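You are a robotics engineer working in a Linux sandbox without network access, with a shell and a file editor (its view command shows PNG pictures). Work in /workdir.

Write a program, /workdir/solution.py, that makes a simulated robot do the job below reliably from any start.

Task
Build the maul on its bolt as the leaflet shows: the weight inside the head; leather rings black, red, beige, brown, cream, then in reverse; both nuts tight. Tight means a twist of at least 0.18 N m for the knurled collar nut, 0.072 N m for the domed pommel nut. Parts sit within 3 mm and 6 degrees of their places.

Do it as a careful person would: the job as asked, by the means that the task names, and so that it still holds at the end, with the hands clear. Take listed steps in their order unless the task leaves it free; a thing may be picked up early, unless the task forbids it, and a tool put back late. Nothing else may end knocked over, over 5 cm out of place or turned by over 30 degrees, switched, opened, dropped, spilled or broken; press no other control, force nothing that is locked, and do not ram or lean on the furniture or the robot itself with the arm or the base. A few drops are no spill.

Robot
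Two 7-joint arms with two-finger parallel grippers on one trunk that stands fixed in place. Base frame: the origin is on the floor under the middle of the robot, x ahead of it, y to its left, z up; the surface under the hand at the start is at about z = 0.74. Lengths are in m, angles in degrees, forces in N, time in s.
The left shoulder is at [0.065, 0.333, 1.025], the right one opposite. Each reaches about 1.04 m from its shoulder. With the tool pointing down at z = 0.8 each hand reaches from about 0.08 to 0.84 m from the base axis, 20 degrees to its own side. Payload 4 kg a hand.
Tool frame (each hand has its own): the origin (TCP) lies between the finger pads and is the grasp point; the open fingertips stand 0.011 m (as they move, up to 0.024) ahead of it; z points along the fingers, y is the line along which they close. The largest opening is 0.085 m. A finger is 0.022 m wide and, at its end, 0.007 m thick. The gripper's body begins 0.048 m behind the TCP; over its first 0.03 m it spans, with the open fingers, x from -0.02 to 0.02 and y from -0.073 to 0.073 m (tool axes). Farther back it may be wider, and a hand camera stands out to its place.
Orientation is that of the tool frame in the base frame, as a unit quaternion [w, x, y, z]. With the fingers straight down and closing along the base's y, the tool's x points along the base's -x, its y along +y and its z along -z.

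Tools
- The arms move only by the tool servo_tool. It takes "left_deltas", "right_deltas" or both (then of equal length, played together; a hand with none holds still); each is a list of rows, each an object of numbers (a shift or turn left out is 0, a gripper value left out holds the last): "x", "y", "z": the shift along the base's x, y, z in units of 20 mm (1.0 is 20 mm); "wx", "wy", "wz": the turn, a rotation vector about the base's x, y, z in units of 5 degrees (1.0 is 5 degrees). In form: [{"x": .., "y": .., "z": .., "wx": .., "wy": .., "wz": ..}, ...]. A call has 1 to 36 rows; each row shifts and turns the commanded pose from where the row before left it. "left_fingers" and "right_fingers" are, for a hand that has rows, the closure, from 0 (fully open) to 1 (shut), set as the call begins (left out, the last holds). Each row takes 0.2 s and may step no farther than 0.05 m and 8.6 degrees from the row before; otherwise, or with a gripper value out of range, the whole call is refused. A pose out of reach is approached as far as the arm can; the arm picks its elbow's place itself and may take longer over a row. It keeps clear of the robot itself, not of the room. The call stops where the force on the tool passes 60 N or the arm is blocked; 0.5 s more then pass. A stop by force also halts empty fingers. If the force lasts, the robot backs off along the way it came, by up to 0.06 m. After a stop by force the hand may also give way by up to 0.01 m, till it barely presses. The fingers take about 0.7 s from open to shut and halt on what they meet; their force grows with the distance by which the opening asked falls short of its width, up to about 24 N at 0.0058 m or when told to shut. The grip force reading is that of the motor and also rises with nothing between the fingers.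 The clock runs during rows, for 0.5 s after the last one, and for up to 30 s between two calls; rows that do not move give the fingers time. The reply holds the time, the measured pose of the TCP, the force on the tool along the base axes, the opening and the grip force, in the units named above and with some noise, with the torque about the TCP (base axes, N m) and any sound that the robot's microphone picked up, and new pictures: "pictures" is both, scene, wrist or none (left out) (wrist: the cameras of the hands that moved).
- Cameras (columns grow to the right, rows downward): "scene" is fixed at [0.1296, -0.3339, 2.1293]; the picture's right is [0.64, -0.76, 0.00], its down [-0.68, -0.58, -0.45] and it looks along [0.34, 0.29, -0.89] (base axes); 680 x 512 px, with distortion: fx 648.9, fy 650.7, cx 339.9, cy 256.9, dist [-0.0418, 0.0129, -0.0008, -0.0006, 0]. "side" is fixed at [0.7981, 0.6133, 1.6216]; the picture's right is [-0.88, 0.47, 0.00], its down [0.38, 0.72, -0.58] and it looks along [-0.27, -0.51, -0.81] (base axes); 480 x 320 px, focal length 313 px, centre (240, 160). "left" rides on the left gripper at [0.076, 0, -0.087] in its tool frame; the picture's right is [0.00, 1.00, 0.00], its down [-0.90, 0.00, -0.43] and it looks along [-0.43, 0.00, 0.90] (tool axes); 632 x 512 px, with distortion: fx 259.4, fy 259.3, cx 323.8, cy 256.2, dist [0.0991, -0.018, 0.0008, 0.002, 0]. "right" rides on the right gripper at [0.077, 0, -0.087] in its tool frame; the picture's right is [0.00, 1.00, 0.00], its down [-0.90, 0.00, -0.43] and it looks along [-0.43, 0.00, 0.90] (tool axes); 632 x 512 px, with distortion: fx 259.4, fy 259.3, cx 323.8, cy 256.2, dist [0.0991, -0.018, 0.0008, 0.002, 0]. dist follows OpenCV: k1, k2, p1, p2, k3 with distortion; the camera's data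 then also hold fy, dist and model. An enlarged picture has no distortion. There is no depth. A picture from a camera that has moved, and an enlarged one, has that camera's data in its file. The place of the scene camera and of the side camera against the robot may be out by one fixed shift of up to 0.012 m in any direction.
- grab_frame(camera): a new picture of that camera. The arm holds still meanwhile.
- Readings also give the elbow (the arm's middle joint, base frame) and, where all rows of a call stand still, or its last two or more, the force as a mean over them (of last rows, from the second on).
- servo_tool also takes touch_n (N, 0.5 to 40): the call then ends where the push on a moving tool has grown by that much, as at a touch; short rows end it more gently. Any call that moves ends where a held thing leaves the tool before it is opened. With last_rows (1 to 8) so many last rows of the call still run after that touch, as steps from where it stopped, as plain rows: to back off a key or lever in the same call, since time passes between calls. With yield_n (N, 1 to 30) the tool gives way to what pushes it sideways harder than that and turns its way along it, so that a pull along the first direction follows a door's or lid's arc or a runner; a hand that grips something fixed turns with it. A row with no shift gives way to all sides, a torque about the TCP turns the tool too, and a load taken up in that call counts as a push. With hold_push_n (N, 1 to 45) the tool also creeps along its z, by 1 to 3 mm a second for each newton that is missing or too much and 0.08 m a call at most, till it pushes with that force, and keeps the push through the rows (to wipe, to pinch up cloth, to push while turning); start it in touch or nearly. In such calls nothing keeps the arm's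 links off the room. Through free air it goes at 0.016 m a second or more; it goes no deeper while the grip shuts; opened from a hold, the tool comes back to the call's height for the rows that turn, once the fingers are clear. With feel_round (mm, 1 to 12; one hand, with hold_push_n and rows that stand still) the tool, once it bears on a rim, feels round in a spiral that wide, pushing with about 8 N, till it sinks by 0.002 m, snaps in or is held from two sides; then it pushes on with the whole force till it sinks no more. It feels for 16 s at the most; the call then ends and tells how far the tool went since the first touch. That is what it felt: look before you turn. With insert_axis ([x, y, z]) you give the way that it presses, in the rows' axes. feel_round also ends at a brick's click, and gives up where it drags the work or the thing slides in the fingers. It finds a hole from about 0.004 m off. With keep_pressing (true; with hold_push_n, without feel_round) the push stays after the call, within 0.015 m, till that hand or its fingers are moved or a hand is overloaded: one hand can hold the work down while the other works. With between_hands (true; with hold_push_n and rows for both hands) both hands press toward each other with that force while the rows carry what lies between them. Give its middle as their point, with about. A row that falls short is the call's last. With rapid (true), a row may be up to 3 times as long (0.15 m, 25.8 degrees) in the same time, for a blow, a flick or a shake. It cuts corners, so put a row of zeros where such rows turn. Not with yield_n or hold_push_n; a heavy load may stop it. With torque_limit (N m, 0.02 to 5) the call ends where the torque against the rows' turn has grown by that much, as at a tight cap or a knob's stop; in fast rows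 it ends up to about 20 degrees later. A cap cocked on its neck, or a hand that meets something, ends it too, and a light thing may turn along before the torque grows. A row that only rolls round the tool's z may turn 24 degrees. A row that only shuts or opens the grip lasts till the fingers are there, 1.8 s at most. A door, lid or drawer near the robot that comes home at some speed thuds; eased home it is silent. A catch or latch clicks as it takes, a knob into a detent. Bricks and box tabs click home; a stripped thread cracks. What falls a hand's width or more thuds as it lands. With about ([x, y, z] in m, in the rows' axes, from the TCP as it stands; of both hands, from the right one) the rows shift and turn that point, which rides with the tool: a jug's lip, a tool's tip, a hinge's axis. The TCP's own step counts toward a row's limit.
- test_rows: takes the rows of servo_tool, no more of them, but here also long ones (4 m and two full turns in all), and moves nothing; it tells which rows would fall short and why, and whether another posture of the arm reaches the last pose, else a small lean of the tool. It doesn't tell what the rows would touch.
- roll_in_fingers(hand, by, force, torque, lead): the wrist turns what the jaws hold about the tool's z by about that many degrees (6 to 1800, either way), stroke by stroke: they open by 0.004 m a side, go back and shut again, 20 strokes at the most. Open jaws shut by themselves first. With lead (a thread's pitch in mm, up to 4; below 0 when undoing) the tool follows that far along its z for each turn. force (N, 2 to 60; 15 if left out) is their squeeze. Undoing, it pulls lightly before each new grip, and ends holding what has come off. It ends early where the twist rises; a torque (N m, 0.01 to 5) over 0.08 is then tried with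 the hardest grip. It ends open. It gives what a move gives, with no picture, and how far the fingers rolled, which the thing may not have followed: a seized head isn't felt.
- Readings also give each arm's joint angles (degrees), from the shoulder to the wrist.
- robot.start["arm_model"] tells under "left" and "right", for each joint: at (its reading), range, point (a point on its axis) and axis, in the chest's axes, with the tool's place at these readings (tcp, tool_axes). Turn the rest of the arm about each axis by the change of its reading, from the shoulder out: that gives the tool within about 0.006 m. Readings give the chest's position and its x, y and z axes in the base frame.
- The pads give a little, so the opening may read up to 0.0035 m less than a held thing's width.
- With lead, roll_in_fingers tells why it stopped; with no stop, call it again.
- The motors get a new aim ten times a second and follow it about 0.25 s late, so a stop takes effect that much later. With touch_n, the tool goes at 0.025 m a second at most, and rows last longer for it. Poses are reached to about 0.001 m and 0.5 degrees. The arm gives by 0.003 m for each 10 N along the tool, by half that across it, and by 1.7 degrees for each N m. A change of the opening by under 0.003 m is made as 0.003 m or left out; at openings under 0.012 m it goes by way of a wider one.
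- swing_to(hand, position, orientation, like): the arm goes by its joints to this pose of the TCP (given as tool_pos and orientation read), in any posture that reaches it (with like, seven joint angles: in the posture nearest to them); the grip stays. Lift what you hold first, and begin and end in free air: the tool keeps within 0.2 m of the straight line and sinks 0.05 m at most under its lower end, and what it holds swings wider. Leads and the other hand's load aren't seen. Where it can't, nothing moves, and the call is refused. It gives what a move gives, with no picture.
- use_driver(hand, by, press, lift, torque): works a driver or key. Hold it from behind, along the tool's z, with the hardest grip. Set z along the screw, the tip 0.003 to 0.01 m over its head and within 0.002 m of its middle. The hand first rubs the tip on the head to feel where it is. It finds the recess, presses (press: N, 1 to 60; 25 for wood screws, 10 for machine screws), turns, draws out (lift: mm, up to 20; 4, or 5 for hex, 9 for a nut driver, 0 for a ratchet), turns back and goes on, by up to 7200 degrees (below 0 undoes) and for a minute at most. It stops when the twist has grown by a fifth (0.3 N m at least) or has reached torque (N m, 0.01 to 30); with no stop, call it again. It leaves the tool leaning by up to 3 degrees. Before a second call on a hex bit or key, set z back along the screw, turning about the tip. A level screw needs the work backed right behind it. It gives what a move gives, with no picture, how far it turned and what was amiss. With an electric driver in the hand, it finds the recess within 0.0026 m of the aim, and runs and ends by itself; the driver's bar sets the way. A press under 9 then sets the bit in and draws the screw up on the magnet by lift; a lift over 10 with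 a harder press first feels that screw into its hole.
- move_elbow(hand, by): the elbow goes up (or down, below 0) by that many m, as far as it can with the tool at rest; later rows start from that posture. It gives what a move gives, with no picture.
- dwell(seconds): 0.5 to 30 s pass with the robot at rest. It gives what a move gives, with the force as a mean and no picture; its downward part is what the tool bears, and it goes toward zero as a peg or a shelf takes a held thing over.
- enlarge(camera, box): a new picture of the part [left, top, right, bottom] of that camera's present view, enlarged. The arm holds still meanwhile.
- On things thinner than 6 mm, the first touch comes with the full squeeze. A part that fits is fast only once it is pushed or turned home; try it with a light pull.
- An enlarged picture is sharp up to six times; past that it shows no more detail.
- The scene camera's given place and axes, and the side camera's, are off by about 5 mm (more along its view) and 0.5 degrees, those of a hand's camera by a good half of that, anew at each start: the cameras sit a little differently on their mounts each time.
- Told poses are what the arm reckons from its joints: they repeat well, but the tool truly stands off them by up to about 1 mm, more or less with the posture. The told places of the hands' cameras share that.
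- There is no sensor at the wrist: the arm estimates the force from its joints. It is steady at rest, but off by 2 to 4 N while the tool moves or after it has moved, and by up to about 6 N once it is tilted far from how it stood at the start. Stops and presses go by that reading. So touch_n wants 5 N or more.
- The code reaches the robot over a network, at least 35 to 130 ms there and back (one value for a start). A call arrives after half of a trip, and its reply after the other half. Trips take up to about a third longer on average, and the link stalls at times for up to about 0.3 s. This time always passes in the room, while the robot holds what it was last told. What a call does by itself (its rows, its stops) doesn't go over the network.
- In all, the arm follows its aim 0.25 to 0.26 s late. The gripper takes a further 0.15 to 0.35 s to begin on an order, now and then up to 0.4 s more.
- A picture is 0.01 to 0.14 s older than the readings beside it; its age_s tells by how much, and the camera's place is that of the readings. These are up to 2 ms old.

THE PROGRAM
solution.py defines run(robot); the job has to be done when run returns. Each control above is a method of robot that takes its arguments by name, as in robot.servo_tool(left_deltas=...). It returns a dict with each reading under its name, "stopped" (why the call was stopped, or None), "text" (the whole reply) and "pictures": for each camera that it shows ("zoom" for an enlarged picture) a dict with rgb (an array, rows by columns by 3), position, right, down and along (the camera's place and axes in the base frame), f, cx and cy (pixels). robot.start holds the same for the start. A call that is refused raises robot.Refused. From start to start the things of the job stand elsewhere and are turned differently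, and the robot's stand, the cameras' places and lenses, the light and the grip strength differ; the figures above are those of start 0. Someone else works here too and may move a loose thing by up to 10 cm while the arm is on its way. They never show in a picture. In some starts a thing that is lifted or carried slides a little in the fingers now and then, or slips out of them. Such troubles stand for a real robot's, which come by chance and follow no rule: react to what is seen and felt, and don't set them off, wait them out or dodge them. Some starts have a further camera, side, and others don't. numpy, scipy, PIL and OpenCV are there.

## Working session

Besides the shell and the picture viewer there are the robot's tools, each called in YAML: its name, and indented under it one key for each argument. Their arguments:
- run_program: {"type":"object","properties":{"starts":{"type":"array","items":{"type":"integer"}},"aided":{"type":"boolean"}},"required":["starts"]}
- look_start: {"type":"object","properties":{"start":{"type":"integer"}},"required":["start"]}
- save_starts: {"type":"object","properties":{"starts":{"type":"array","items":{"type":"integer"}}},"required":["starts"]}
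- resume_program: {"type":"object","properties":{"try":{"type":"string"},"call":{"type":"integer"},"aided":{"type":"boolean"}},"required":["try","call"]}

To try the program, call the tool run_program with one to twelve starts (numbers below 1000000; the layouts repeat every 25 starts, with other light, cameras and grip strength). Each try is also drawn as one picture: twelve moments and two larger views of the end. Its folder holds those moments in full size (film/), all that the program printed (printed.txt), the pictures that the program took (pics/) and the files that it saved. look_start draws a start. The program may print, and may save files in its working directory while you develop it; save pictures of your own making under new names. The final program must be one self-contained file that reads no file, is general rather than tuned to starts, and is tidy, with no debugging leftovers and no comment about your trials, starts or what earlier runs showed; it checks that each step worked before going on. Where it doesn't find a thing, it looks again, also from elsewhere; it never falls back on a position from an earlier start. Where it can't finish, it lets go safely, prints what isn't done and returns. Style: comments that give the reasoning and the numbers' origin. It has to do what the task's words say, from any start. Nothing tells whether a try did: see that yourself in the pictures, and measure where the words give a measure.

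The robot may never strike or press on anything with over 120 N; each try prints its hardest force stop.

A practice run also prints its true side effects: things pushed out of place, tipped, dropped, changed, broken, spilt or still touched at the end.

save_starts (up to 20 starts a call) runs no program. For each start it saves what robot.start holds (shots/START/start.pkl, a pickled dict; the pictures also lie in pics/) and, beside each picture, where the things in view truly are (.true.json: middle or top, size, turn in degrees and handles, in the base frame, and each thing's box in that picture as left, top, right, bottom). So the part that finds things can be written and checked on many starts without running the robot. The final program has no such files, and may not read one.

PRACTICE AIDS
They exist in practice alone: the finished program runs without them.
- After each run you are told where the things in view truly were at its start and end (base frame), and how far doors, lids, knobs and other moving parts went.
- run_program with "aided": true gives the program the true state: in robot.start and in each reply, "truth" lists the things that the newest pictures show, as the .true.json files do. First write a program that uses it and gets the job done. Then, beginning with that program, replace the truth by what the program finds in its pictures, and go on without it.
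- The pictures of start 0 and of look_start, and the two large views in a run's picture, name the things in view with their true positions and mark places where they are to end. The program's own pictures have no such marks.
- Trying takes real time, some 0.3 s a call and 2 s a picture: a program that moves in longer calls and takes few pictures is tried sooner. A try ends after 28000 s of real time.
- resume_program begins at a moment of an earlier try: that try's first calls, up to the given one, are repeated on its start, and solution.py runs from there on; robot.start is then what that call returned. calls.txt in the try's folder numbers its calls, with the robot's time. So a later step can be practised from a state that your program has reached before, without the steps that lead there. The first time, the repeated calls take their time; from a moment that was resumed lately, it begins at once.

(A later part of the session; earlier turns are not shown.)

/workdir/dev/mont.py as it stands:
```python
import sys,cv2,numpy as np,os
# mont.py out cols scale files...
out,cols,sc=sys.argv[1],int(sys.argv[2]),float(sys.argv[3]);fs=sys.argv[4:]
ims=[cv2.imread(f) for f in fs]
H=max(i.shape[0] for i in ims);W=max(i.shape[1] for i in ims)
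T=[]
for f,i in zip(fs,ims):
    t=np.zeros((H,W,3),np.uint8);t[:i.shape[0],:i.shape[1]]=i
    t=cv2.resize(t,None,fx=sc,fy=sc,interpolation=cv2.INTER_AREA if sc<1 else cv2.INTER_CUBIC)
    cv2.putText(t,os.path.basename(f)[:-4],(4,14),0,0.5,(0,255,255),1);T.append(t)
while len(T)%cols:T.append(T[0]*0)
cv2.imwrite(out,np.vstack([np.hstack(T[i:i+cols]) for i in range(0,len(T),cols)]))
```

```bash
cd /workdir/dev/src; cat 50_arm.py 60_grasp.py
```

```text
# --------------------------------------------------------------------------- the arms

class Chain:
    """The kinematics of one arm, to choose postures and to foresee where a move ends."""

    def __init__(self, start, hand):
        model = start["arm_model"][hand]
        chest = Pose(np.array(start["chest position"]), np.array(start["chest axes"]).T)
        self.reference = np.array(model["at"])
        self.low, self.high = np.array(model["range"]).T
        self.points = chest.to_base(np.array(model["point"]))
        self.axes = unit(np.array(model["axis"]) @ chest.axes.T)
        self.tool = Pose(chest.to_base(np.array(model["tcp"])), chest.axes @ np.array(model["tool_axes"]).T)
        self.shoulder = self.points[1]
        self.side = 1 if hand == "left" else -1

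    def forward(self, joints):
        """The tool's pose, and each joint's place and axis."""
        turn, shift, points, axes = np.eye(3), np.zeros(3), [], []
        for point, axis, angle in zip(self.points, self.axes, np.radians(joints - self.reference)):
            points.append(turn @ point + shift)
            axes.append(turn @ axis)
            own = rotation(axis * angle)
            shift, turn = shift + turn @ (point - own @ point), turn @ own
        return Pose(turn @ self.tool.position + shift, turn @ self.tool.axes), np.array(points), np.array(axes)

    def step(self, joints, goal, wish=np.zeros(7)):
        """The least joint motion toward a pose, plus as much of a wish as leaves the tool alone."""
        pose, points, axes = self.forward(joints)
        # A radian counts as 0.3 m, the length of the hand.
        miss = np.append(goal.position - pose.position, 0.3 * cv2.Rodrigues(goal.axes @ pose.axes.T)[0])
        jacobian = np.vstack([np.cross(axes, pose.position - points).T, 0.3 * axes.T])
        inverse = jacobian.T @ np.linalg.inv(jacobian @ jacobian.T + 1e-4 * np.eye(6))
        change = np.degrees(inverse @ miss) + wish - inverse @ jacobian @ wish
        return joints + change * min(1, 20 / (abs(change).max() + 1e-9)), np.linalg.norm(miss)

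    def allows(self, joints):
        return np.all((joints > self.low + 4) & (joints < self.high - 4)) and joints[3] > 14

    def posture(self, pose):
        """Joint angles for a pose with the elbow up and the limbs least twisted, or None."""
        wrist = pose.position - 0.31 * pose.axes[:, 2] - self.shoulder
        for roll in (0, 90, -90):
            joints = np.array([-self.side * azimuth_of(wrist), 25, 0, 85, 0, 50, roll])
            for count in range(50):
                wish = -joints * [0, 0, 0.4, 0, 0.06, 0, 0] if count < 25 else np.zeros(7)
                joints, miss = self.step(joints, pose, wish)
                joints = np.clip(joints, self.low + 5, self.high - 5)
                if count >= 25 and miss < 0.2 * MM and self.allows(joints):
                    return joints
        return None

    def follow(self, joints, poses):
        """The postures that servo_tool passes along some poses, or None if it would fall short."""
        passed = []
        for goal in poses:
            begin = self.forward(joints)[0]
            count = int(np.linalg.norm(goal.position - begin.position) / 0.02 + begin.angle_to(goal) / 4) + 1
            for share in np.arange(1, count + 1) / count:
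                for _ in range(3):
                    joints, miss = self.step(joints, begin.toward(goal, share))
                if miss > MM or not self.allows(joints):
                    return None
                passed.append(joints)
        return passed


class Arm:
    """One arm with its gripper and camera."""

    def __init__(self, robot, hand):
        self.robot, self.hand = robot, hand
        self.chain = Chain(robot.start, hand)
        self.read(robot.start)
        self.aim = self.pose            # rows count from the commanded pose, so it is tracked
        self.load = None                # the Hold, while a part is in the fingers
        self.wall = -np.inf             # y of the wall on the right, once it has been seen
        self.offset = np.zeros(3)
        self.lens = robot.grab_frame(camera=hand)["pictures"][hand]
        camera = View(self.lens)
        self.mount = Pose(self.pose.to_tool(camera.eye), self.pose.axes.T @ camera.axes.T)

    def read(self, reply):
        w, x, y, z = reply[self.hand + "_orientation"]
        self.pose = Pose(np.array(reply[self.hand + "_tool_pos"]), Rotation.from_quat([x, y, z, w]).as_matrix())
        self.width = reply[self.hand + "_gripper_width"]
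        self.twist = reply[self.hand + "_moment"][2]
        self.joints = np.array(reply[self.hand + "_joint angles"])
        self.reply = reply  #D

    def finish(self, reply):
        """Takes in the reply to a move. Returns whether the move ran to its end."""
        self.read(reply)
        if reply["stopped"]:
            self.aim = self.pose
            note(self.hand, "STOP", reply["stopped"][:110], self.pose.position, reply[self.hand + "_wrist_force"])  #D
        if self.load and abs(self.width - self.load.kind.diameter) > 4 * MM:
            name, self.load = self.load.kind.name, None
            raise Setback(f"the {name} slipped out of the fingers")
        return not reply["stopped"]

    def row_to(self, pose):
        """The row from the commanded pose to another. The robot takes rows to the nearest
        0.1 mm, so they are rounded here, where the next row can make up for it."""
        shift = np.round(pose.position - self.aim.position, 4)
        turn = np.round(np.degrees(rotation_vector(pose.axes @ self.aim.axes.T)), 1)
        self.aim = Pose(self.aim.position + shift, rotation(np.radians(turn)) @ self.aim.axes)
        return dict(zip(("x", "y", "z", "wx", "wy", "wz"), np.append(shift / 0.02, turn / 5).tolist()))

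    def go(self, *poses, speed=0.15, turn_rate=35, **options):
        """Moves in straight lines through some poses; a row lasts 0.2 s."""
        path = []
        for begin, end in zip((self.aim,) + poses, poses):
            seconds = max(np.linalg.norm(end.position - begin.position) / speed, begin.angle_to(end) / turn_rate)
            count = int(seconds / 0.2 - 1e-3) + 1
            path += [begin.toward(end, row / count) for row in range(1, count + 1)]
        for first in range(0, len(path), 36):
            rows = [self.row_to(pose) for pose in path[first:first + 36]]
            if not self.finish(self.robot.servo_tool(**{self.hand + "_deltas": rows}, **options)):
                return False
        if np.linalg.norm(self.aim.position - self.pose.position) > 1.6 * MM: note("   miss", (self.pose.position - self.aim.position) * 1000, len(path), speed)  #D
        return True

    def jaws(self, width, rows=1):
        """Opens or shuts the fingers. The squeeze takes about three rows to build up."""
        closure = float(np.clip(1 - width / FULL_OPEN, 0, 1))
        self.finish(self.robot.servo_tool(**{self.hand + "_deltas": [{"x": 0}] * rows,
                                             self.hand + "_fingers": closure}))

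    def let_go(self, width):
        self.load = None
        self.jaws(width)

    def has_room(self, joints):
        """Whether elbow and wrist, 0.05 m thick, keep off the wall and off the robot's trunk."""
        x, y, _ = self.chain.forward(joints)[1][3:].T
        return np.all(y > self.wall + 0.09) and np.all((x > 0.2) | (self.chain.side * y > 0.26))

    def reaches(self, pose, *onward):
        """Whether the arm can swing to above a pose, come down to it and go on from there."""
        joints = self.chain.posture(pose.at_height(max(CRUISE, pose.position[2])))
        passed = None if joints is None else self.chain.follow(joints, [pose, *onward])
        return passed is not None and all(self.has_room(joints) for joints in [joints] + passed[::2])

    def rise(self):
        if self.aim.position[2] < CRUISE - MM:
            self.go(self.aim.at_height(CRUISE), speed=0.15 if self.load else 0.22)

    def swing(self, pose):
        """Goes by the joints to a pose, into a fresh posture. Returns whether it got there."""
        joints = self.chain.posture(pose)
        if joints is None:
            return False
        x, y, z, w = Rotation.from_matrix(pose.axes).as_quat().tolist()
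        try:
            reply = self.robot.swing_to(hand=self.hand, position=pose.position.tolist(),
                                        orientation=[w, x, y, z], like=joints.tolist())
        except self.robot.Refused:
            note("swing refused", self.joints, joints)  #D
            return False
        self.aim = pose
        arrived = self.finish(reply)
        if abs(self.joints - joints).max() > 12: note("posture", self.joints, joints)  #D
        return arrived

    def travel(self, pose):
        """Goes straight up, across at cruising height, and straight down."""
        self.rise()
        above = pose.at_height(max(CRUISE, pose.position[2]))
        # Where the robot finds no direct way, there is one by the easy posture before the shoulder.
        easy = Pose(at_height(self.chain.shoulder + [0.42, 0, 0], CRUISE + 0.03), leaning(0, 15))
        arrived = self.swing(above) or (self.swing(easy) and self.swing(above))
        if arrived and pose.position[2] < CRUISE:
            arrived = self.go(pose)
        if not arrived or np.linalg.norm(self.pose.position - pose.position) > 4 * MM:
            self.aim = self.pose
            raise Setback(f"the {self.hand} arm did not get to where it was sent")

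    def bearing(self, point):
        """The azimuth from the shoulder to a point: the way the hand likes to lean there."""
        return azimuth_of(point - self.chain.shoulder)

    def view_of(self, picture):
        # A picture tells the pose of its moment, and more finely than the readings do.
        told = View(picture)
        axes = told.axes.T @ self.mount.axes.T
        self.pose = Pose(told.eye - axes @ self.mount.position, axes)
        told.eye = told.eye + self.offset @ told.axes
        return told

    def look(self):
        reply = self.robot.grab_frame(camera=self.hand)
        keep_truth(reply)  #D
        return self.view_of(reply["pictures"][self.hand])

    def zoom(self, points, margin):
        """An enlarged picture of some points and of a margin (m) round them."""
        points = np.atleast_2d(points)
        local = (self.pose.to_tool(points) - self.mount.position) @ self.mount.axes
        pixels = self.lens["f"] * local[:, :2] / local[:, 2:] + (self.lens["cx"], self.lens["cy"])
        rim = self.lens["f"] * margin / local[:, 2:]
        low, high = (pixels - rim).min(axis=0), (pixels + rim).max(axis=0)
        # The box has the picture's shape. Past six times, enlarging shows nothing new.
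        size = np.array(self.lens["rgb"].shape[1::-1])
        half = size * np.clip(((high - low) / size).max(), 1 / 6, 1) / 2
        middle = np.clip((low + high) / 2, half, size - half)
        box = np.round(np.append(middle - half, middle + half)).astype(int).tolist()
        reply = self.robot.enlarge(camera=self.hand, box=box)
        keep_truth(reply)  #D
        return self.view_of(reply["pictures"]["zoom"])


# --------------------------------------------------------------------------- grasps

SPARE = 10 * MM         # the jaws open this much wider than a part
LOW_THINGS = MAT + 22 * MM      # no part but the head and the weight stands higher, even propped


def block(x, y, z, spacing):
    """A grid of points that fills a box given in mm, and its mirror image in y."""
    sides = [np.linspace(low, high, int((high - low) / spacing) + 2) for low, high in (x, y, z)]
    points = np.array(list(itertools.product(*sides))) * MM
    return np.vstack([points, points * [1, -1, 1]])


@functools.cache
def hand_shape(width):
    """The hand as points in the tool frame: the pads, and all the rest. The sizes are the
    task's where it gives them, else measured in pictures that one hand took of the other."""
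    y, tip = width / 2 / MM, fingertip(width) / MM
    pads = block((-11, 11), (y, y + 7), (tip - 38, tip), 3.5)
    rest = np.vstack([
        block((-7.5, 7.5), (y + 7, y + 14), (tip - 45, tip - 14), 6),       # backs of the fingers
        block((-14, 14), (y, y + 31), (tip - 62, tip - 45), 9),             # links
        block((-20, 20), (0, min(y + 45, 73)), (-90, -48), 11),             # palm and knuckles
        block((-38, 38), (0, 38), (-140, -100), 13),                        # motor
        block((-55, -35), (0, 14), (-123, -85), 11),                        # box on its back
        block((65, 87), (0, 13), (-118, -87), 9), block((87, 99), (0, 13), (-112, -104), 9),    # camera
        block((-45, 78), (0, 50), (-171, -139), 16),                        # housing on the wrist
        block((-47, 47), (0, 47), (-330, -171), 24)])                       # wrist
    return pads, rest


@dataclass
class Hold:
    """How a part sits in the fingers: its middle, and the tool's lean against its axis."""
    kind: Kind
    middle: np.ndarray      # tool frame
    lean: float

    @classmethod
    def planned(cls, kind, lean, depth):
        """The hold with the pads' lowest corner `depth` under the part's middle.

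        The hand leans so that the bolt, once through the part, passes in front of palm and
        camera. A leaning pad points down with a corner, and that corner goes beside the part's
        widest place; a steeper pad is nearly flat below and takes the part nearer its middle.
        """
        hold, way = cls(kind, np.zeros(3), lean), np.sign(lean)
        inward = (1 + 9 * max(0.0, 1 - abs(lean) / 30)) * MM
        corner = np.array([-0.011 * way, 0, fingertip(kind.diameter)])
        hold.middle = corner + way * inward * hold.frame[:, 0] + depth * hold.frame[:, 2]
        return hold

    @property
    def frame(self):
        """The part's axes in the tool frame: ahead, left, up."""
        return leaning(0, self.lean).T

    def pose(self, centre, azimuth, axis=UP):
        """The tool's pose when the part is at `centre` and stands along `axis`."""
        tipping = rotation(unit(np.cross(UP, axis)) * np.radians(angle_between(UP, axis)))
        axes = tipping @ leaning(azimuth, self.lean)
        return Pose(centre - axes @ self.middle, axes)

    def overhang(self):
        """How far the pads reach below the part."""
        pads = hand_shape(self.kind.diameter)[0]
        return -((pads - self.middle) @ self.frame[:, 2]).min() - self.kind.height / 2

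    def clears_bolt(self, seat, gap=4 * MM):
        """Whether the part can be carried down to its seat with a gap between bolt and hand,
        and at a lean with which the arms reach the bolt."""
        local = (hand_shape(self.kind.diameter)[1] - self.middle) @ self.frame
        beside = local[local[:, 2] < BOLT_TIP - seat + 1.5 * gap]
        least, most = (-8, 8) if self.kind is POMMEL else (27, 58)      # the wrist's roll turns the pommel
        return least < self.lean < most and self.overhang() < 6 * MM and np.all(np.hypot(*beside.T[:2]) > SHANK + gap)


def holds_for(kind, seat):
    """The holds worth trying, each with a cost. Those that don't clear the bolt cost more,
    since the part must then be set down and taken again."""
    deepest = 7 * MM if kind.height < 8 * MM else min(kind.height / 2 - 1.5 * MM, 7.5 * MM if kind.dome else 4.5 * MM)
    options = []
    for lean in (35, 50, 20, 0, -20, -35, -45):
        for lift in np.arange(0, deepest + 1.1 * MM, 1.0 * MM):
            hold = Hold.planned(kind, lean, deepest - lift)
            cost = (0 if hold.clears_bolt(seat, 9 * MM) else 3) + 0.5 * (lean == 50) + 0.3 * lift / MM
            options.append((cost, hold))
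    return options


class Terrain:
    """The height of everything on the table, for a hand that comes straight down."""

    def __init__(self, bench, things, posts):
        heights = np.where(things, LOW_THINGS, bench.floor).astype(np.float32)
        # Wall, leaflet and other furniture. On the robot's side the table merely ends.
        heights[bench.fixed & (bench.points[..., 0] > 0.33)] = CRUISE - 0.06
        for place, radius, top in posts:
            under = bench.within(place, radius)
            heights[under] = np.maximum(heights[under], top)
        self.cells = bench.cells
        self.near, self.wide = (cv2.dilate(heights, disc(margin)) for margin in (2.5 * MM, 8 * MM))

    def crowding(self, pose, width):
        """0 with 8 mm of room all round the hand, 1 with less round the pads, None if it won't fit."""
        crowded = False
        for opening in (width + SPARE, width):
            pads, rest = (pose.to_base(points) for points in hand_shape(opening))
            cells = self.cells(pads)
            if np.any(pads[:, 2] < self.near[cells] + 0.8 * MM) or np.any(rest[:, 2] < self.wide[self.cells(rest)] + 3 * MM):
                return None
            crowded |= np.any(pads[:, 2] < self.wide[cells])
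        return float(crowded)


def choose_pose(arm, holds, fit, terrain, extra_cost=lambda pose: 0):
    """The cheapest pose, with its hold, that has the part at `fit`, is free and in reach."""
    kind = holds[0][1].kind
    axes = [fit.axis, -fit.axis] if fit.tilt > 50 and not kind.dome else [fit.axis]
    bearing = arm.bearing(fit.centre)
    options = []
    for (cost, hold), axis, turn in itertools.product(holds, axes, range(0, 360, 15)):
        # Counting from the tilt's direction brings in the poses whose jaws close level.
        pose = hold.pose(fit.centre, turn + (azimuth_of(axis) if fit.tilt > 1 else bearing), axis)
        jaw_line = pose.axes[:, 1]
        if pose.axes[2, 2] < -0.5 and abs(jaw_line[2]) < 0.55:      # up to 60 degrees of lean, 33 of roll
            sideways = wrapped(azimuth_of(jaw_line) + 90 - bearing)
            options.append((cost + (sideways / 90) ** 2 + 3 * abs(jaw_line[2]) + extra_cost(pose), pose, hold))
    queue = [(cost, number, False, pose, hold) for number, (cost, pose, hold) in enumerate(options)]
    heapq.heapify(queue)
    trials = 0
    while queue and trials < 60:
        cost, number, checked, pose, hold = heapq.heappop(queue)
        if checked:
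            trials += 1
            if arm.reaches(pose):
                return pose, hold
        elif (crowding := terrain.crowding(pose, kind.diameter)) is not None:
            heapq.heappush(queue, (cost + 0.8 * crowding, number, True, pose, hold))
    return None


def measure_hold(view, tool, hold, tilt_play):
    """Refits a held part in a picture. Returns the hold as seen, and the fit's score."""
    kind = hold.kind
    model = part_edges(view, kind, ANY_EDGE)
    # Seen from above, a dome shows no tilt; and a part slides down the pads rather than up.
    leans = [hold.lean] if kind.dome else hold.lean + np.array([0, -1.5, 1.5]) * tilt_play
    guesses = [Fit(tool.to_base(hold.middle - sag * hold.frame[:, 2]), tool.axes @ Hold(kind, hold.middle, lean).frame[:, 2])
               for lean in leans for sag in (0, 3 * MM)]
    fits = [fit_edges(view, model, guess, [2 * MM, 2 * MM, 1 * MM], 0.1 if kind.dome else tilt_play, 1.5 * MM)
            for guess in guesses]
    # The hold as it was is given up only for a clearly better one.
    fit = max(fits, key=lambda fit: fit.score + 0.02 * (fit is fits[0]))
    x, y, z = fit.axis @ tool.axes
    askew = abs(y) > np.sin(np.radians(6))      # pads that lie flat on a part leave it no tilt this way
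    return Hold(kind, tool.to_tool(fit.centre), np.degrees(np.arctan2(x, -z))), 0 if askew else fit.score
```

```bash
cd /workdir/dev/src; cat 70_job.py
```

```text
# --------------------------------------------------------------------------- the job

def seat_heights():
    """The height of each part's middle in the finished maul, in the leaflet's order."""
    top, seats = BOLT_HEAD, []
    for kind in ORDER:
        seats.append(top + kind.height / 2)
        top += 0 if kind is WEIGHT else kind.height     # the head goes round the weight
    return seats


class Job:
    def __init__(self, robot):
        self.robot = robot
        self.left, self.right = self.arms = [Arm(robot, "left"), Arm(robot, "right")]
        self.bench = Bench()
        self.tips = {}          # the bolt's tip as each hand reckons it; they differ by up to 2 mm
        self.tall = {}          # where head and weight stand while they are loose
        self.wide = None        # the newest wide picture
        self.step = 0           # how many parts are on
        self.hint = None        # where the part in hand was last, should it get lost
        self.failed = []        # grasps that did not work on the present part

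    # ---- looking about

    def park(self, arm):
        """Takes an arm to its own side of the table, out of the other's way."""
        y = 0.0 if self.bench.bolt is None else self.bench.bolt[1]
        pose = Pose(np.array([0.40, y + arm.chain.side * 0.34, CRUISE]), leaning(0, 12))
        if np.linalg.norm(arm.aim.position - pose.position) > 0.01 or arm.aim.angle_to(pose) > 2:
            arm.travel(pose)

    def take(self, arm):
        self.park(self.right if arm is self.left else self.left)
        return arm

    def arm_for(self, point):
        return self.left if point[1] > self.bench.bolt[1] else self.right

    def look_at(self, arm, point, short=0.09):
        """Brings the camera over a place, a little short of it, and renews the map there."""
        bearing = arm.bearing(point)
        distance = max(apart(point, arm.chain.shoulder) - short, 0.33)      # nearer, the elbow won't fold
        for back, lean in itertools.product((0, 0.06, 0.12, 0.2), (25, 35, 12) if distance > 0.37 else (12,)):
            pose = Pose(at_height(arm.chain.shoulder + (distance - back) * heading(bearing), CRUISE), leaning(bearing, lean))
            if arm.reaches(pose):
                arm.travel(pose)
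                break
        if arm.width < FULL_OPEN - 2 * MM:
            arm.let_go(FULL_OPEN)
        self.wide = arm.look()
        self.bench.update(self.wide)

    def calibrate(self, arm):
        """Measures the camera's offset, at a place where the fingertips have bare table behind them."""
        tips = np.array([[0, side * 0.046, fingertip(FULL_OPEN)] for side in (1, -1)])
        results = []
        for shift in ([0, 0, 0], [0.05, 0.04, 0], [-0.04, -0.05, 0], [0.1, 0, 0]):
            arm.travel(Pose(np.array([0.56, arm.chain.side * 0.28, CRUISE]) + shift, leaning(0, 28)))
            arm.jaws(FULL_OPEN)
            offset, score = camera_offset(arm.zoom(arm.pose.to_base(tips), 0.016), arm.pose)
            note("calib", arm.hand, offset * 1000, score)  #D
            agree = [other for other in results if np.linalg.norm(other - offset) < 0.7 * MM]
            if score > 0.3 and agree:
                arm.offset = (offset + agree[0]) / 2
                return
            results += [offset] * int(score > 0.3)
        if not results:
            raise Unfinished(f"the {arm.hand} camera does not show its fingertips")
        arm.offset = np.median(results, axis=0)

    def survey(self):
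        """Calibrates the cameras, maps the table and finds the bolt."""
        for arm in self.arms:
            self.park(arm)
        for arm in self.arms:
            self.calibrate(arm)
            self.bench.update(arm.look())
            self.park(arm)
            self.bench.update(arm.look())
        for place in (None, (0.65, 0.0), (0.5, 0.0), (0.8, 0.0)):
            if place:
                self.look_at(self.take(self.left), at_height(place, MAT))
            if (jig := self.bench.find_jig()) is not None:
                break
        else:
            raise Unfinished("the jig with the bolt is nowhere to be seen")
        # The wall stands where the table ends on the right, abreast of the jig.
        row = self.bench.cells(jig)[0] - int(0.1 / CELL)
        beyond = self.bench.fixed[row] & (self.bench.points[row, :, 1] < jig[1] - 0.3)
        self.right.wall = self.bench.points[row, beyond, 1].max(initial=-1.0)
        note("jig", jig, "wall", self.right.wall)  #D
        self.bench.place_jig(jig)
        for arm in (self.right, self.left):
            self.locate_bolt(self.take(arm), jig)
        self.bench.place_jig(self.tips[self.left])

    def locate_bolt(self, arm, near):
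        """Finds the bolt's tip from places just over it. Only a bright disc at the tip's
        height seems to be in the same place from all of them."""
        self.look_at(arm, near, short=0.035)
        self.bench.place_jig(near)
        bearing = arm.bearing(near)
        ahead, aside = heading(bearing), heading(bearing + 90)
        guess, found = at_height(near, BOLT_TIP), []
        for back, shift in ((0.04, 0.035), (0.04, -0.035), (0.02, 0), (0.06, 0), (0.02, 0.02), (0.02, -0.02)):
            pose = Pose(guess + 0.04 * UP - back * ahead + shift * aside, leaning(bearing, 35))
            (arm.go if arm.aim.position[2] < CRUISE - MM else arm.travel)(pose)
            fit = fit_bolt_tip(arm.zoom(guess, 0.03), guess, 0.02)
            note("tip", fit.centre * 1000, fit.score)  #D
            if fit.score > 0.5:
                for other in found:
                    if apart(other, fit.centre) < 1.5 * MM:
                        self.tips[arm] = (other + fit.centre) / 2
                        return
                found.append(fit.centre)
        raise Unfinished("the bolt's tip is not to be seen in the jig")

    # ---- finding a part

    def identify(self, arm, kind, spot):
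        """The pose of the part at a spot, if it is of this kind."""
        view = arm.zoom(spot, max(kind.radius, kind.height / 2) + 0.025)
        floors, colour = self.bench.floors(spot, kind), self.bench.colour_at(spot, kind)
        fit = fit_loose_part(view, kind, spot, floors)
        note("identify", kind.name, fit.centre * 1000, fit.tilt, fit.score, true(kind, fit.centre), "colour", colour * 100)  #D
        if fit.score < 0.45:
            return None
        # The rings all have one hole and nearly one size, so a part must also beat its rivals.
        for rival in dict.fromkeys(ORDER[self.step:-1]):
            if rival is not kind and rival.colour_misfit(colour) < 6 and abs(rival.diameter - kind.diameter) < 6 * MM:
                lead = fit.score - fit_loose_part(view, rival, spot, floors, fit.axis).score
                if lead < 0.04 * (kind.colour_misfit(colour) - rival.colour_misfit(colour)):
                    note("  rather", rival.name, lead, colour)  #D
                    return None
        return fit

    def places_to_look(self, kind, tried):
        """Where the part was last, then what the map suggests, then all over the table."""
        def suggestions(count):
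            for _ in range(count):
                spots = [s for s in self.bench.sightings(kind) if all(apart(s, t) > 0.015 for t in tried)]
                if spots:
                    tried.append(spots[0])
                    yield spots[0], spots[0]

        if self.hint is not None:
            yield self.hint, None
        yield from suggestions(3)
        sweep = [(x, side * y) for x, y in ((0.17, 0.17), (-0.05, 0.3), (-0.25, 0.12), (0.17, 0.42), (-0.25, 0.42), (0.0, 0.1))
                 for side in (1, -1)]
        for x, y in sweep:
            yield self.bench.bolt + [x, y, 0], None
            yield from suggestions(1)

    def find(self, kind, passed_over=()):
        """Finds a loose part of this kind in fresh pictures. Returns the arm over it and its pose."""
        refused, tried = list(passed_over), list(passed_over)
        for place, expected in self.places_to_look(kind, tried):
            arm = self.take(self.arm_for(place))
            self.look_at(arm, place)
            spots = [s for s in self.bench.sightings(kind)[:6] if apart(s, self.wide.eye) < 0.17
                     and self.bench.fresh[self.bench.cells(s)] and all(apart(s, r) > 0.015 for r in refused)]
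            for spot in spots[:2]:
                if (fit := self.identify(arm, kind, spot)) is not None:
                    if kind in (HEAD, WEIGHT):
                        self.tall[kind] = fit
                    return arm, fit
                refused.append(spot)
                tried.append(spot)
        raise Unfinished(f"no {kind.name} is to be found")

    def terrain(self, kind=None, fit=None, with_bolt=True):
        """The obstacles, leaving out the part that is to be taken."""
        things = self.bench.thing & ~self.bench.within(self.bench.bolt, 0.045)
        if fit is not None:
            things &= ~self.bench.hidden_by(self.wide, kind.body(fit.centre, fit.axis))
            things = cv2.morphologyEx(things.astype(np.uint8), cv2.MORPH_OPEN, disc(2.9 * MM)) > 0     # its blurred rim
        posts = []
        for other, place in self.tall.items():
            if other is not kind:
                body = other.body(place.centre, place.axis)
                posts.append((place.centre, max(apart(p, place.centre) for p in body), body[:, 2].max()))
        if with_bolt:
            posts += [(self.bench.bolt, 0.036, BOLT_HEAD), (self.bench.bolt, 0.010, BOLT_TIP + 5 * MM)]
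            posts += [(self.bench.bolt, done.radius + 2 * MM, z + done.height / 2)
                      for done, z in zip(ORDER[:self.step], seat_heights())]
        return Terrain(self.bench, things, posts)

    # ---- taking a part and setting it down

    def plan_grasp(self, arm, kind, fit, stay=False):
        def extra_cost(pose):
            again = sum(apart(pose.position, old.position) < 0.03 and pose.angle_to(old) < 20 for old in self.failed)
            return 1.5 * again + (2 if stay and pose.angle_to(arm.aim) > 10 else 0)

        return choose_pose(arm, holds_for(kind, seat_heights()[self.step]), fit, self.terrain(kind, fit), extra_cost)

    def find_and_plan(self, kind):
        """A part of this kind that one of the hands can get at, and the grasp for it."""
        passed_over = []
        while True:
            try:
                arm, fit = self.find(kind, passed_over)
            except Unfinished:
                if passed_over:
                    raise Unfinished(f"the {kind.name} lies where no hand gets at it") from None
                raise
            for hand in (arm, self.right if arm is self.left else self.left):
                if plan := self.plan_grasp(hand, kind, fit):
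                    return self.take(hand), fit, plan
            passed_over.append(along_ray(self.wide.eye, fit.centre, MAT))

    def look_closely(self, arm, kind, fit, hover):
        """The part's exact pose, from where the hand hovers over it and, if there is room, from
        60 mm farther back. The two lines of sight cross at its height, and so tell what it lies on."""
        floors, sights = self.bench.floors(fit.centre, kind), []
        behind = hover.moved(0.02 * UP - 0.06 * unit(np.cross(UP, hover.axes[:, 1])))
        has_room = self.terrain(kind, fit).crowding(behind, kind.diameter) is not None and arm.reaches(behind, hover)
        for pose in [behind] * has_room + [hover]:
            (arm.go if sights else arm.travel)(pose)
            view = arm.zoom(kind.body(fit.centre, fit.axis), 0.012)
            seen = fit_loose_part(view, kind, fit.centre, floors, fit.axis)
            note("closer", seen.centre * 1000, seen.tilt, seen.score, true(kind, seen.centre))  #D
            if seen.score < 0.38 or apart(seen.centre, fit.centre) > 8 * MM:
                raise Setback(f"the {kind.name} is no longer where it was")
            sights += [view.eye, seen.centre]
        if not has_room:
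            return seen
        foot = crossing(*sights)[2] - kind.low_point(seen.tilt)
        floor = min([TABLE, MAT] + floors, key=lambda z: abs(z - foot))
        note("  foot", foot * 1000, floor * 1000)  #D
        return fit_loose_part(view, kind, seen.centre, [floor if abs(floor - foot) < 4 * MM else foot], seen.axis)

    def pick(self, kind):
        """Takes a part up and looks at how it sits. Returns the arm, and whether the hold is sure."""
        arm, fit, (pose, hold) = self.find_and_plan(kind)
        self.hint = fit.centre
        arm.jaws(kind.diameter + SPARE)
        fit = self.look_closely(arm, kind, fit, pose.moved(0.055 * UP))
        note("final", fit.centre * 1000, fit.tilt, fit.score, true(kind, fit.centre))  #D
        if not (plan := self.plan_grasp(arm, kind, fit, stay=True)):
            raise Setback(f"there is no room round the {kind.name}")
        pose, hold = plan
        if pose.angle_to(arm.aim) > 12:
            arm.travel(pose.moved(0.055 * UP))
        note("grasp", arm.hand, "az", wrapped(azimuth_of(pose.axes[:, 1]) + 90 - arm.bearing(fit.centre)), "lean", hold.lean, "roll", pose.axes[2, 1], "overhang", hold.overhang() * 1000)  #D
        self.failed.append(pose)
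        arm.go(pose.moved(0.045 * UP), speed=0.06)
        if not arm.go(arm.aim.moved(-0.045 * UP), speed=0.025, touch_n=9) and arm.pose.position[2] > pose.position[2] + 1.5 * MM:
            raise Setback(f"the fingers met something beside the {kind.name}")
        arm.jaws(0, rows=3)
        if abs(arm.width - kind.diameter) > 2.5 * MM:
            raise Setback(f"the fingers shut to {arm.width / MM:.1f} mm on the {kind.name}")
        arm.load = hold
        self.tall.pop(kind, None)
        arm.go(arm.aim.moved(0.05 * UP), speed=0.06)
        self.failed.pop()
        view = arm.zoom(arm.pose.to_base(kind.body(hold.middle, hold.frame[:, 2])), 0.008)
        seen, score = measure_hold(view, arm.pose, hold, 4)
        note("in hand", (seen.middle - hold.middle) @ hold.frame * 1000, seen.lean, score, "w", arm.width, true(kind, arm.pose.to_base(seen.middle)))  #D
        if score > 0.3:
            arm.load = seen
        return arm, score > 0.3 and not (kind.dome and fit.tilt > 0)

    def set_down(self, arm):
        """Stands the part in hand upright on a free, level spot."""
        hold, bench = arm.load, self.bench
        room = ndimage.distance_transform_edt(~(bench.thing | bench.fixed | bench.jig)) * CELL
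        level = cv2.dilate(bench.floor, disc(0.04)) == cv2.erode(bench.floor, disc(0.04))
        handy = bench.bolt + [-0.1, arm.chain.side * 0.15, 0]
        merit = np.where(level, np.minimum(room, 0.075), 0) - 0.1 * np.linalg.norm(bench.points - at_height(handy, MAT), axis=2)
        terrain = self.terrain()
        for cell in peaks(merit, 20, 0.0)[:8]:
            lift = hold.kind.height / 2 + max(hold.overhang() + MM, 0.5 * MM)
            centre = at_height(bench.points[cell], bench.floor[cell] + lift)
            if plan := choose_pose(arm, [(0, hold)], Fit(centre + MM * UP, UP), terrain):
                break
        else:
            raise Setback(f"there is no room to set the {hold.kind.name} down")
        note("set down at", centre, "lean", hold.lean)  #D
        arm.travel(plan[0].moved(0.03 * UP))
        self.hint = centre
        arm.go(plan[0].moved(-MM * UP), speed=0.02, touch_n=7)
        arm.let_go(hold.kind.diameter + SPARE)
        arm.go(arm.aim.moved(0.05 * UP), speed=0.08)

    # ---- at the bolt

    def bolt_azimuth(self, arm, hold, seat):
        """From which side the hand comes: from its shoulder, unless something stands there."""
        tip, terrain = self.tips[arm], self.terrain(hold.kind, with_bolt=False)
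        for turn in (0, 15, -15, 30, -30, 45, -45):
            azimuth = arm.bearing(tip) + turn + (90 if hold.kind is POMMEL else 0)
            pose = hold.pose(at_height(tip, seat + 5 * MM), azimuth)
            if terrain.crowding(pose, hold.kind.diameter) is not None and arm.reaches(pose):
                return azimuth
        raise Setback("the hand has no room at the bolt")

    def line_up(self, arm, azimuth, first):
        """Brings the held part's hole over the bolt's tip, 3 mm above it.

        Part and tip are measured in one picture, so the errors of camera and arm cancel.
        For that picture the part is held beside the tip, on the side away from the camera.
        """
        hold, kind, tip = arm.load, arm.load.kind, self.tips[arm]
        over = (kind.height / 2 + 12 * MM) * UP
        away = np.sign((hold.middle - arm.mount.position) @ hold.frame[:, 0]) * heading(azimuth)
        beyond = hold.pose(tip + over + (kind.radius + 9 * MM) * away, azimuth)
        if first:
            arm.travel(beyond)
        else:
            arm.go(arm.aim.at_height(beyond.position[2]), beyond, speed=0.06)
        self.hint = at_height(tip, MAT)
        view = arm.zoom(np.vstack([arm.pose.to_base(kind.body(hold.middle, hold.frame[:, 2])), tip]), 0.011)
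        seen, score = measure_hold(view, arm.pose, hold, 3)
        end = refit_bolt_tip(view, tip)
        if end.score < 0.45:
            end = refit_bolt_tip(view, fit_bolt_tip(view, tip, 0.012).centre)
        note("line up", (seen.middle - hold.middle) @ hold.frame * 1000, seen.lean, score, "tip", (end.centre - tip) * 1000, end.score)  #D
        if score < 0.25 or not seen.clears_bolt(seat_heights()[self.step]):
            self.set_down(arm)
            raise Setback(f"the {kind.name} has shifted in the fingers")
        if end.score < 0.45:
            self.set_down(arm)
            self.find_bolt_again(arm)
            raise Setback("the bolt's tip was not where it had been")
        arm.load = seen
        self.tips[arm] = end.centre
        arm.go(*(seen.pose(end.centre + lift, azimuth) for lift in (over, over - 9 * MM * UP)), speed=0.05)

    def find_bolt_again(self, arm):
        self.look_at(arm, self.bench.bolt, short=0.035)
        jig = self.bench.find_jig()
        for hand in (self.right, self.left):
            self.locate_bolt(self.take(hand), self.bench.bolt if jig is None else jig)

    def lower(self, arm, z, speed, force=9):
        """Lowers the held part's middle to a height. Returns how far short of it a touch stopped it."""
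        arm.go(arm.aim.moved((z - arm.pose.to_base(arm.load.middle)[2]) * UP), speed=speed, touch_n=force)
        return arm.pose.to_base(arm.load.middle)[2] - z

    def thread(self, arm, seat):
        """Slides the held part down the bolt as far as it goes without turning."""
        kind = arm.load.kind
        azimuth = self.bolt_azimuth(arm, arm.load, seat)
        for attempt in range(4):
            self.line_up(arm, azimuth, attempt == 0)
            half = kind.height / 2
            if kind is POMMEL:
                goal = BOLT_TIP + half - 2 * MM
            elif kind is COLLAR:
                goal = SHOULDER + half - 1 * MM
            else:
                goal = seat + max(arm.load.overhang() + MM, 0.7 * MM)
            # Slowly where the hole meets an edge: the tip, the shoulder and, for the head, the weight.
            edges = [BOLT_TIP, SHOULDER] + [BOLT_HEAD + PLATE.height + WEIGHT.height] * (kind is HEAD)
            legs = [(z + half + dz, speed) for z in edges for dz, speed in ((3 * MM, 0.025), (-5 * MM, 0.008))][1:]
            for z, speed in [leg for leg in legs if leg[0] > goal + 2 * MM] + [(goal, 0.008 if kind in THREADS else 0.025)]:
                short = self.lower(arm, z, speed, 6 if kind in THREADS and z == goal else 9)
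                note("  lowered", z * 1000, "short", short * 1000, "F", arm.reply[arm.hand + "_wrist_force"], true(kind, arm.pose.to_base(arm.load.middle)))  #D
                if short > 1.5 * MM:
                    break
            if z + short < goal + (3.5 if kind in THREADS else 2) * MM:
                return azimuth
        self.withdraw(arm)
        raise Setback(f"the {kind.name} does not go down the bolt")

    def withdraw(self, arm):
        arm.go(arm.aim.moved((BOLT_TIP + 0.04 - arm.pose.to_base(arm.load.middle)[2]) * UP), speed=0.05)
        self.set_down(arm)

    def height_on_bolt(self, arm, kind, seat):
        """How high the part is on the bolt, or None if it isn't on it. The hand is beside the bolt."""
        tip = self.tips[arm]
        heights = seat + np.arange(-2, 30, 2) * MM
        view = arm.zoom(np.array([at_height(tip, z) for z in heights[[0, -1]]]), kind.radius + 0.012)
        model = part_edges(view, kind, ANY_EDGE)
        fit = best_fit(view, model, [Fit(at_height(tip, z), UP) for z in heights], [0.7 * MM, 0.7 * MM, 1.5 * MM], 1, 0.8 * MM)
        note("on bolt", (fit.centre - at_height(tip, seat)) * 1000, fit.score, true(kind, fit.centre))  #D
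        return fit.centre[2] if fit.score > 0.25 else None

    def back_off(self, arm, azimuth):
        arm.go(arm.aim.moved(0.012 * UP - 0.012 * heading(azimuth)), arm.aim.moved(0.04 * UP - 0.075 * heading(azimuth)), speed=0.08)

    def mount(self):
        """Puts the next part on."""
        kind, seat = ORDER[self.step], seat_heights()[self.step]
        self.hint, self.failed = self.tall[kind].centre if kind in self.tall else None, []
        for _ in range(10):
            try:
                arm, sure = self.pick(kind)
                if not (sure and arm.load.clears_bolt(seat)):
                    self.set_down(arm)
                    continue
                azimuth = self.thread(arm, seat)
                if kind in THREADS:
                    checkpoint(self, "screw", arm.hand, azimuth)  #D
                    (self.screw_collar if kind is COLLAR else self.screw_pommel)(arm, azimuth, seat)
                arm.let_go(kind.diameter + SPARE)
                self.back_off(arm, azimuth)
                self.height_on_bolt(arm, kind, seat)
                return
            except Setback as setback:
                print(f"Trying again: {setback}.")
                for arm in self.arms:
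                    if arm.load:
                        self.set_down(arm)
                    if arm.aim.position[2] < CRUISE - MM:
                        arm.jaws(max(arm.width, kind.diameter + SPARE))
                        arm.rise()
        raise Unfinished(f"the {kind.name} would not go on")

    def stroke(self, arm, pivot, degrees, drop=0.0, rate=42, **options):
        """Swings the hand round the bolt; below 0 is clockwise, which screws a nut down."""
        start, shares = arm.aim, np.linspace(0, 1, int(abs(degrees) / (0.19 * rate)) + 2)[1:]
        return arm.go(*(start.turned(pivot, degrees * share).moved(-drop * share * UP) for share in shares),
                      turn_rate=rate, **options)

    def screw_collar(self, arm, azimuth, seat):
        """Runs the collar down. The bolt stands too far out of it for the wrist's roll, so the
        whole hand swings round the bolt, a quarter turn at a time."""
        pitch, tight = THREADS[COLLAR]
        centre = arm.pose.to_base(arm.load.middle)
        hold = Hold.planned(COLLAR, 38, COLLAR.height / 2 - 2 * MM)
        degrees, rate = 45, 42
        for count in range(40):
            before = arm.pose
            free = self.stroke(arm, centre, -degrees, min(pitch * degrees / 360, centre[2] - seat), rate, torque_limit=1.5 * tight)
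            turned = before.angle_to(arm.pose)
            centre = at_height(centre, max(centre[2] - pitch * turned / 360, seat))
            arm.let_go(COLLAR.diameter + SPARE)
            if count % 6 == 0 or not free: arm.zoom(centre, 0.03); note("stroke", count, "z", centre[2] * 1000, turned, free, rate, true(COLLAR, centre))  #D
            if not free and rate < 20:
                return
            # A stop in a quick stroke may be the arm's own friction, so a slow one tries it again.
            degrees, rate = (90, 42) if free else (24, 10)
            # The twist reads true only once the joints move the stroke's way: hence a short run-up.
            start = hold.pose(centre, azimuth - 45 + degrees)
            arm.go(hold.pose(centre, azimuth_of(arm.aim.axes[:, 2])))
            self.stroke(arm, centre, wrapped(azimuth_of(start.axes[:, 2]) - azimuth_of(arm.aim.axes[:, 2])) + 6)
            arm.go(start)
            arm.jaws(0, rows=2)
        raise Unfinished("the collar nut does not come tight")

    def screw_pommel(self, arm, azimuth, seat):
        kind, (pitch, tight) = POMMEL, THREADS[POMMEL]
        centre = arm.pose.to_base(arm.load.middle)
        self.stroke(arm, centre, -240, pitch * 240 / 360)
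        note("first turn", arm.reply["text"])  #D
        centre = arm.pose.to_base(arm.load.middle)
        arm.let_go(kind.diameter + SPARE)
        arm.go(Hold.planned(kind, 0, kind.height / 2 - 1.5 * MM).pose(centre, azimuth - 90))
        arm.zoom(centre, 0.03)  #D
        for _ in range(4):
            reply = self.robot.roll_in_fingers(hand=arm.hand, by=1800, lead=pitch / MM, torque=0.12)
            arm.finish(reply)
            note("roll", reply["text"], {k: v for k, v in reply.items() if not k.startswith(("left", "right", "text", "truth", "pictures"))})  #D
            arm.aim = arm.pose
            arm.zoom(centre, 0.03)  #D
            if reply["stopped"]:
                break

    def build(self):
        self.survey()
        for kind in (HEAD, WEIGHT):
            self.find(kind)
        self.assemble()

    def assemble(self):
        while self.step < len(ORDER):
            note("=====", self.step, ORDER[self.step].name, self.left.reply["t"], self.right.reply["t"])  #D
            checkpoint(self, "step")  #D
            self.mount()
            self.step += 1


def run(robot):
    job = Job(robot)
    try:
        job.build()
        print("The maul is built and both nuts are tight.")
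    except (Unfinished, Setback, robot.Refused) as trouble:
        print(f"Stopped: {trouble}. Not on the bolt: {', '.join(kind.name for kind in ORDER[job.step:])}.")
    for arm in job.arms:
        job.park(arm)
```

```bash
cd /workdir/dev; cat src/90_debug.py x2.py lib.py t18.py; ls ../runs | tail -30; ls ..; df -h /workdir | tail -1; nproc
```

```text
TRUTH = []
def keep_truth(reply):
    if reply.get("truth"): TRUTH[:] = reply["truth"]
def true(kind, centre):
    key = dict(plate="plate", weight="weight", head="nylon", nut=kind.name.split()[0], washer="washer", ring=kind.name.split()[0])[kind.name.split()[-1]]
    things = [t for t in TRUTH if key in t["name"].split()]
    if not things: return ""
    t = min(things, key=lambda t: np.linalg.norm(np.array(t["centre"]) - centre))
    if kind is POMMEL: note(t)
    e = (centre - t["centre"]) * 1000
    return "{err %.1f %.1f %.1f tilt %s yaw %s}" % (*e, t.get("tilt", 0), t.get("yaw"))
def note(*items):
    def f(x):
        if isinstance(x, (float, np.floating)): return "%.3g" % x if abs(x) < 10 else "%.1f" % x
        if isinstance(x, (np.ndarray, list)): return "[" + " ".join("%.3f" % v if np.abs(x).max() < 1.2 and np.abs(x).max() > 0.7 and len(x) == 3 and x[2] > 0.7 else "%.1f" % v for v in x) + "]"
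        return str(x)
    with open("log.txt", "a") as out: _print(*map(f, items), file=out)
import builtins
_print = builtins.print
def print(text):
    note(text)
    if not text.startswith("Trying"): _print(text[:150])

import pickle, io, zlib
KINDS = {k.name: k for k in ORDER}
class _P(pickle.Pickler):
    def persistent_id(self, o):
        if isinstance(o, Kind): return ("kind", o.name)
        if o is self.robot: return ("robot",)
        if isinstance(o, type) and o.__name__ in ("Job","Arm","Bench","Chain","View","Pose","Fit","Hold"): return ("class", o.__name__)
class _U(pickle.Unpickler):
    def persistent_load(self, p):
        return KINDS[p[1]] if p[0] == "kind" else self.robot if p[0] == "robot" else globals()[p[1]]
def checkpoint(job, tag, *extra):
    t = max(a.reply["t"] for a in job.arms)
    for a in job.arms: a.reply = {k: v for k, v in a.reply.items() if k != "pictures"}
    b = job.bench; keep = b.points, b.colour, b.slant
    b.points, b.colour, b.slant = None, b.colour.astype(np.float16), b.slant.astype(np.float16)
    wide = job.wide.rgb; job.wide.rgb = None
    f = io.BytesIO(); p = _P(f); p.robot = job.robot; p.dump((job, extra))
    b.points, b.colour, b.slant = keep; job.wide.rgb = wide
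    open(f"ck_{job.step:02d}_{tag}.bin", "wb").write(zlib.compress(f.getvalue(), 1))
    note("checkpoint", job.step, tag, "t", t)
def restore(robot, blob):
    u = _U(io.BytesIO(zlib.decompress(blob))); u.robot = robot
    job, extra = u.load()
    b = job.bench; b.points = Bench().points; b.colour = b.colour.astype(float); b.slant = b.slant.astype(float)
    return job, extra

def run(robot):
    job, extra = restore(robot, open(CK, "rb").read())
    try:
        job.assemble()
    except Unfinished as e: print(str(e))
import glob,json
exec(''.join(open(f).read() for f in sorted(glob.glob('/workdir/dev/src/[0-8]*.py'))),globals())
def note(*a): pass
def pic(f):
    from PIL import Image
    d=json.load(open(f[:-4]+'.json')); d['rgb']=np.array(Image.open(f).convert('RGB')); return d
from lib import *
import dataclasses
off=np.array([-2.85,-1.6,1.2])*MM
P='../runs/027_start7/pics/'
cases=[(801,[.681,-.355,.757]),(803,[.681,-.355,.757]),(812,[.681,-.354,.807]),(830,[.624,-.020,.954]),(833,[.624,-.020,.954])]
views=[(View(pic(P+f'{n}_zoom.png'),off),np.array(c)) for n,c in cases]
def model(view,r,dome,shape,rim):
    h=9*MM
    rims=[(r-BEVEL,-h),(r,BEVEL-h),(r,h-dome)]
    rr=r-rim
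    if shape=='e': rims+=[(rr*np.cos(a),h-dome*(1-np.sin(a))) for a in np.linspace(0,1.5,10)]
    else:
        R=(rr*rr+dome*dome)/2/dome; rims+=[(q,h-R+np.sqrt(R*R-q*q)) for q in np.linspace(rr,.001,10)]
    def m(c,ax):
        pts=np.vstack([circle(c+z*ax,ax,q) for q,z in rims])
        ring=circle(c+(h-dome)*ax,ax,r-rim/2,60)
        e=loop_edges(view,ring,ANY_EDGE); vis=np.sum(unit(ring-ring.mean(0))*unit(view.eye-ring),1)>0.05
        return joined([outline_edges(view,pts,ANY_EDGE),some(e,vis)])
    return m
res=[]
for shape in 'es':
  for dome in (6,7,8,9,10,11):
    for d,rim in ((30.3,0),(30.7,0.3),(31,0.3),(31,.8)):
        out=[];z=[]
        for v,c in views:
            f=fit_edges(v,model(v,d/2*MM,dome*MM,shape,rim*MM),Fit(c,UP),[.003,.003,.0007],.5,2*MM); out.append(f.score); z.append((f.centre-c)[2]*1000)
        res.append((-np.mean(out),f'{shape} {dome} {d} {np.round(out,2)} {np.mean(out):.3f} {np.round(z,1)}'))
for r in sorted(res)[:8]: print(r[1])
009_start1
010_start1
011_start1
012_start1
013_start16
013_start26
013_start6
013_start7
014_start7
015_start7
016_start12
016_start14
016_start22
016_start23
016_start3
016_start33
017_start6
017_start7
018_start6
018_start7
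019_start6
020_start6
021_start6
022_start6
023_start6
023_start7
024_start6
025_start6
026_start7
027_start7
__pycache__
dev
pics
runs
shots
solution.py
start0
view
/dev/vda        252G  2.5G   79G   4% /
2
```

View /workdir/start0/pics/000_scene.png

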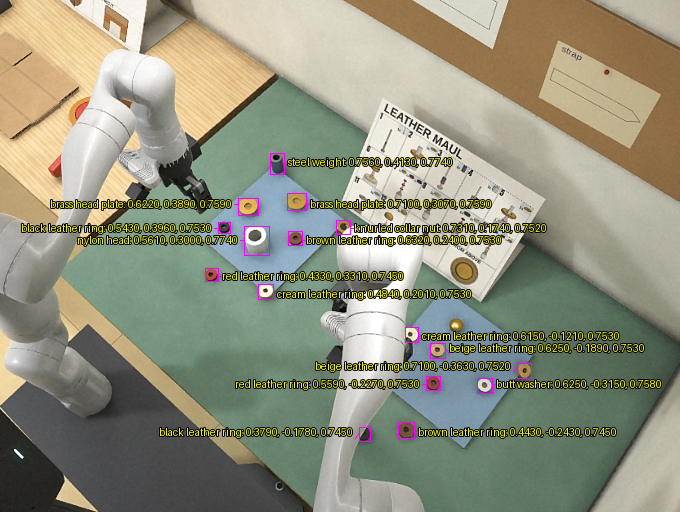

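```bash
cd /workdir; python3 dev/mont.py view/m.png 3 0.7 runs/027_start7/pics/{801,803,812,830,833}_zoom.png; tail -30 runs/027_start7/log.txt | cut -c1-900
```

```text
chest axes: [[1.0, 0.0, 0.0], [0.0, 1.0, 0.0], [0.0, 0.0, 1.0]]
fingers rolled: 720.0
strokes: 5 {'stopped': None, 't': 1369.2, 'chest position': [-0.0001, 0.0002, 1.0247], 'chest axes': [[1.0, 0.0, 0.0], [0.0, 1.0, 0.0], [0.0, 0.0, 1.0]], 'fingers rolled': 720.0, 'strokes': 5}
right STOP the twist at the wrist rose to the torque asked for [0.625 -0.020 0.973] [-0.5 -0.9 -1.1]
roll t: 1409.9
left_tool_pos: [0.4002, 0.3188, 1.05]
left_orientation: [0.0, 0.995, 0.002, 0.104]
left_wrist_force: [-0.2, -0.7, 0.0]
left_mean force: [-0.08, -0.71, -0.07]
left_moment: [0.15, 0.23, -0.14]
left_gripper_width: 0.0382
left_grasp_force: 0.1
left_joint angles: [1.9, -3.3, -0.2, 110.3, 0.5, 61.0, -2.5]
left_elbow: [0.0361, 0.3361, 1.4451]
right_tool_pos: [0.625, -0.0202, 0.9727]
right_orientation: [-0.001, 0.977, 0.212, 0.005]
right_wrist_force: [-0.5, -0.9, -1.1]
right_mean force: [-0.48, -0.96, -1.1]
right_moment: [0.24, 0.04, -0.08]
right_gripper_width: 0.0468
right_grasp_force: 0.1
right_joint angles: [27.4, 51.1, -3.9, 40.3, 3.1, 88.0, -5.4]
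right_elbow: [0.3529, -0.1838, 1.2889]
chest position: [-0.0001, 0.0002, 1.0247]
chest axes: [[1.0, 0.0, 0.0], [0.0, 1.0, 0.0], [0.0, 0.0, 1.0]]
fingers rolled: 245.0
strokes: 4
stopped: the twist at the wrist rose to the torque asked for {'stopped': 'the twist at the wrist rose to the torque asked for', 't': 1409.9, 'chest position': [-0.0001, 0.0002, 1.0247], 'chest axes': [[1.0, 0.0, 0.0], [0.0, 1.0, 0.0], [0.0, 0.0, 1.0]], 'fingers rolled': 245.0, 'strokes': 4}
{'name': 'domed pommel nut', 'centre': [0.625, -0.02, 0.954], 'size': [0.031, 0.031, 0.018], 'yaw': 142.0, 'tilt': 0, 'foot_top_z': [0.944, 0.963]}
on bolt [-0.1 0.6 3.3] 0.501 {err -1.0 -0.3 3.3 tilt 0 yaw 142.0}
```

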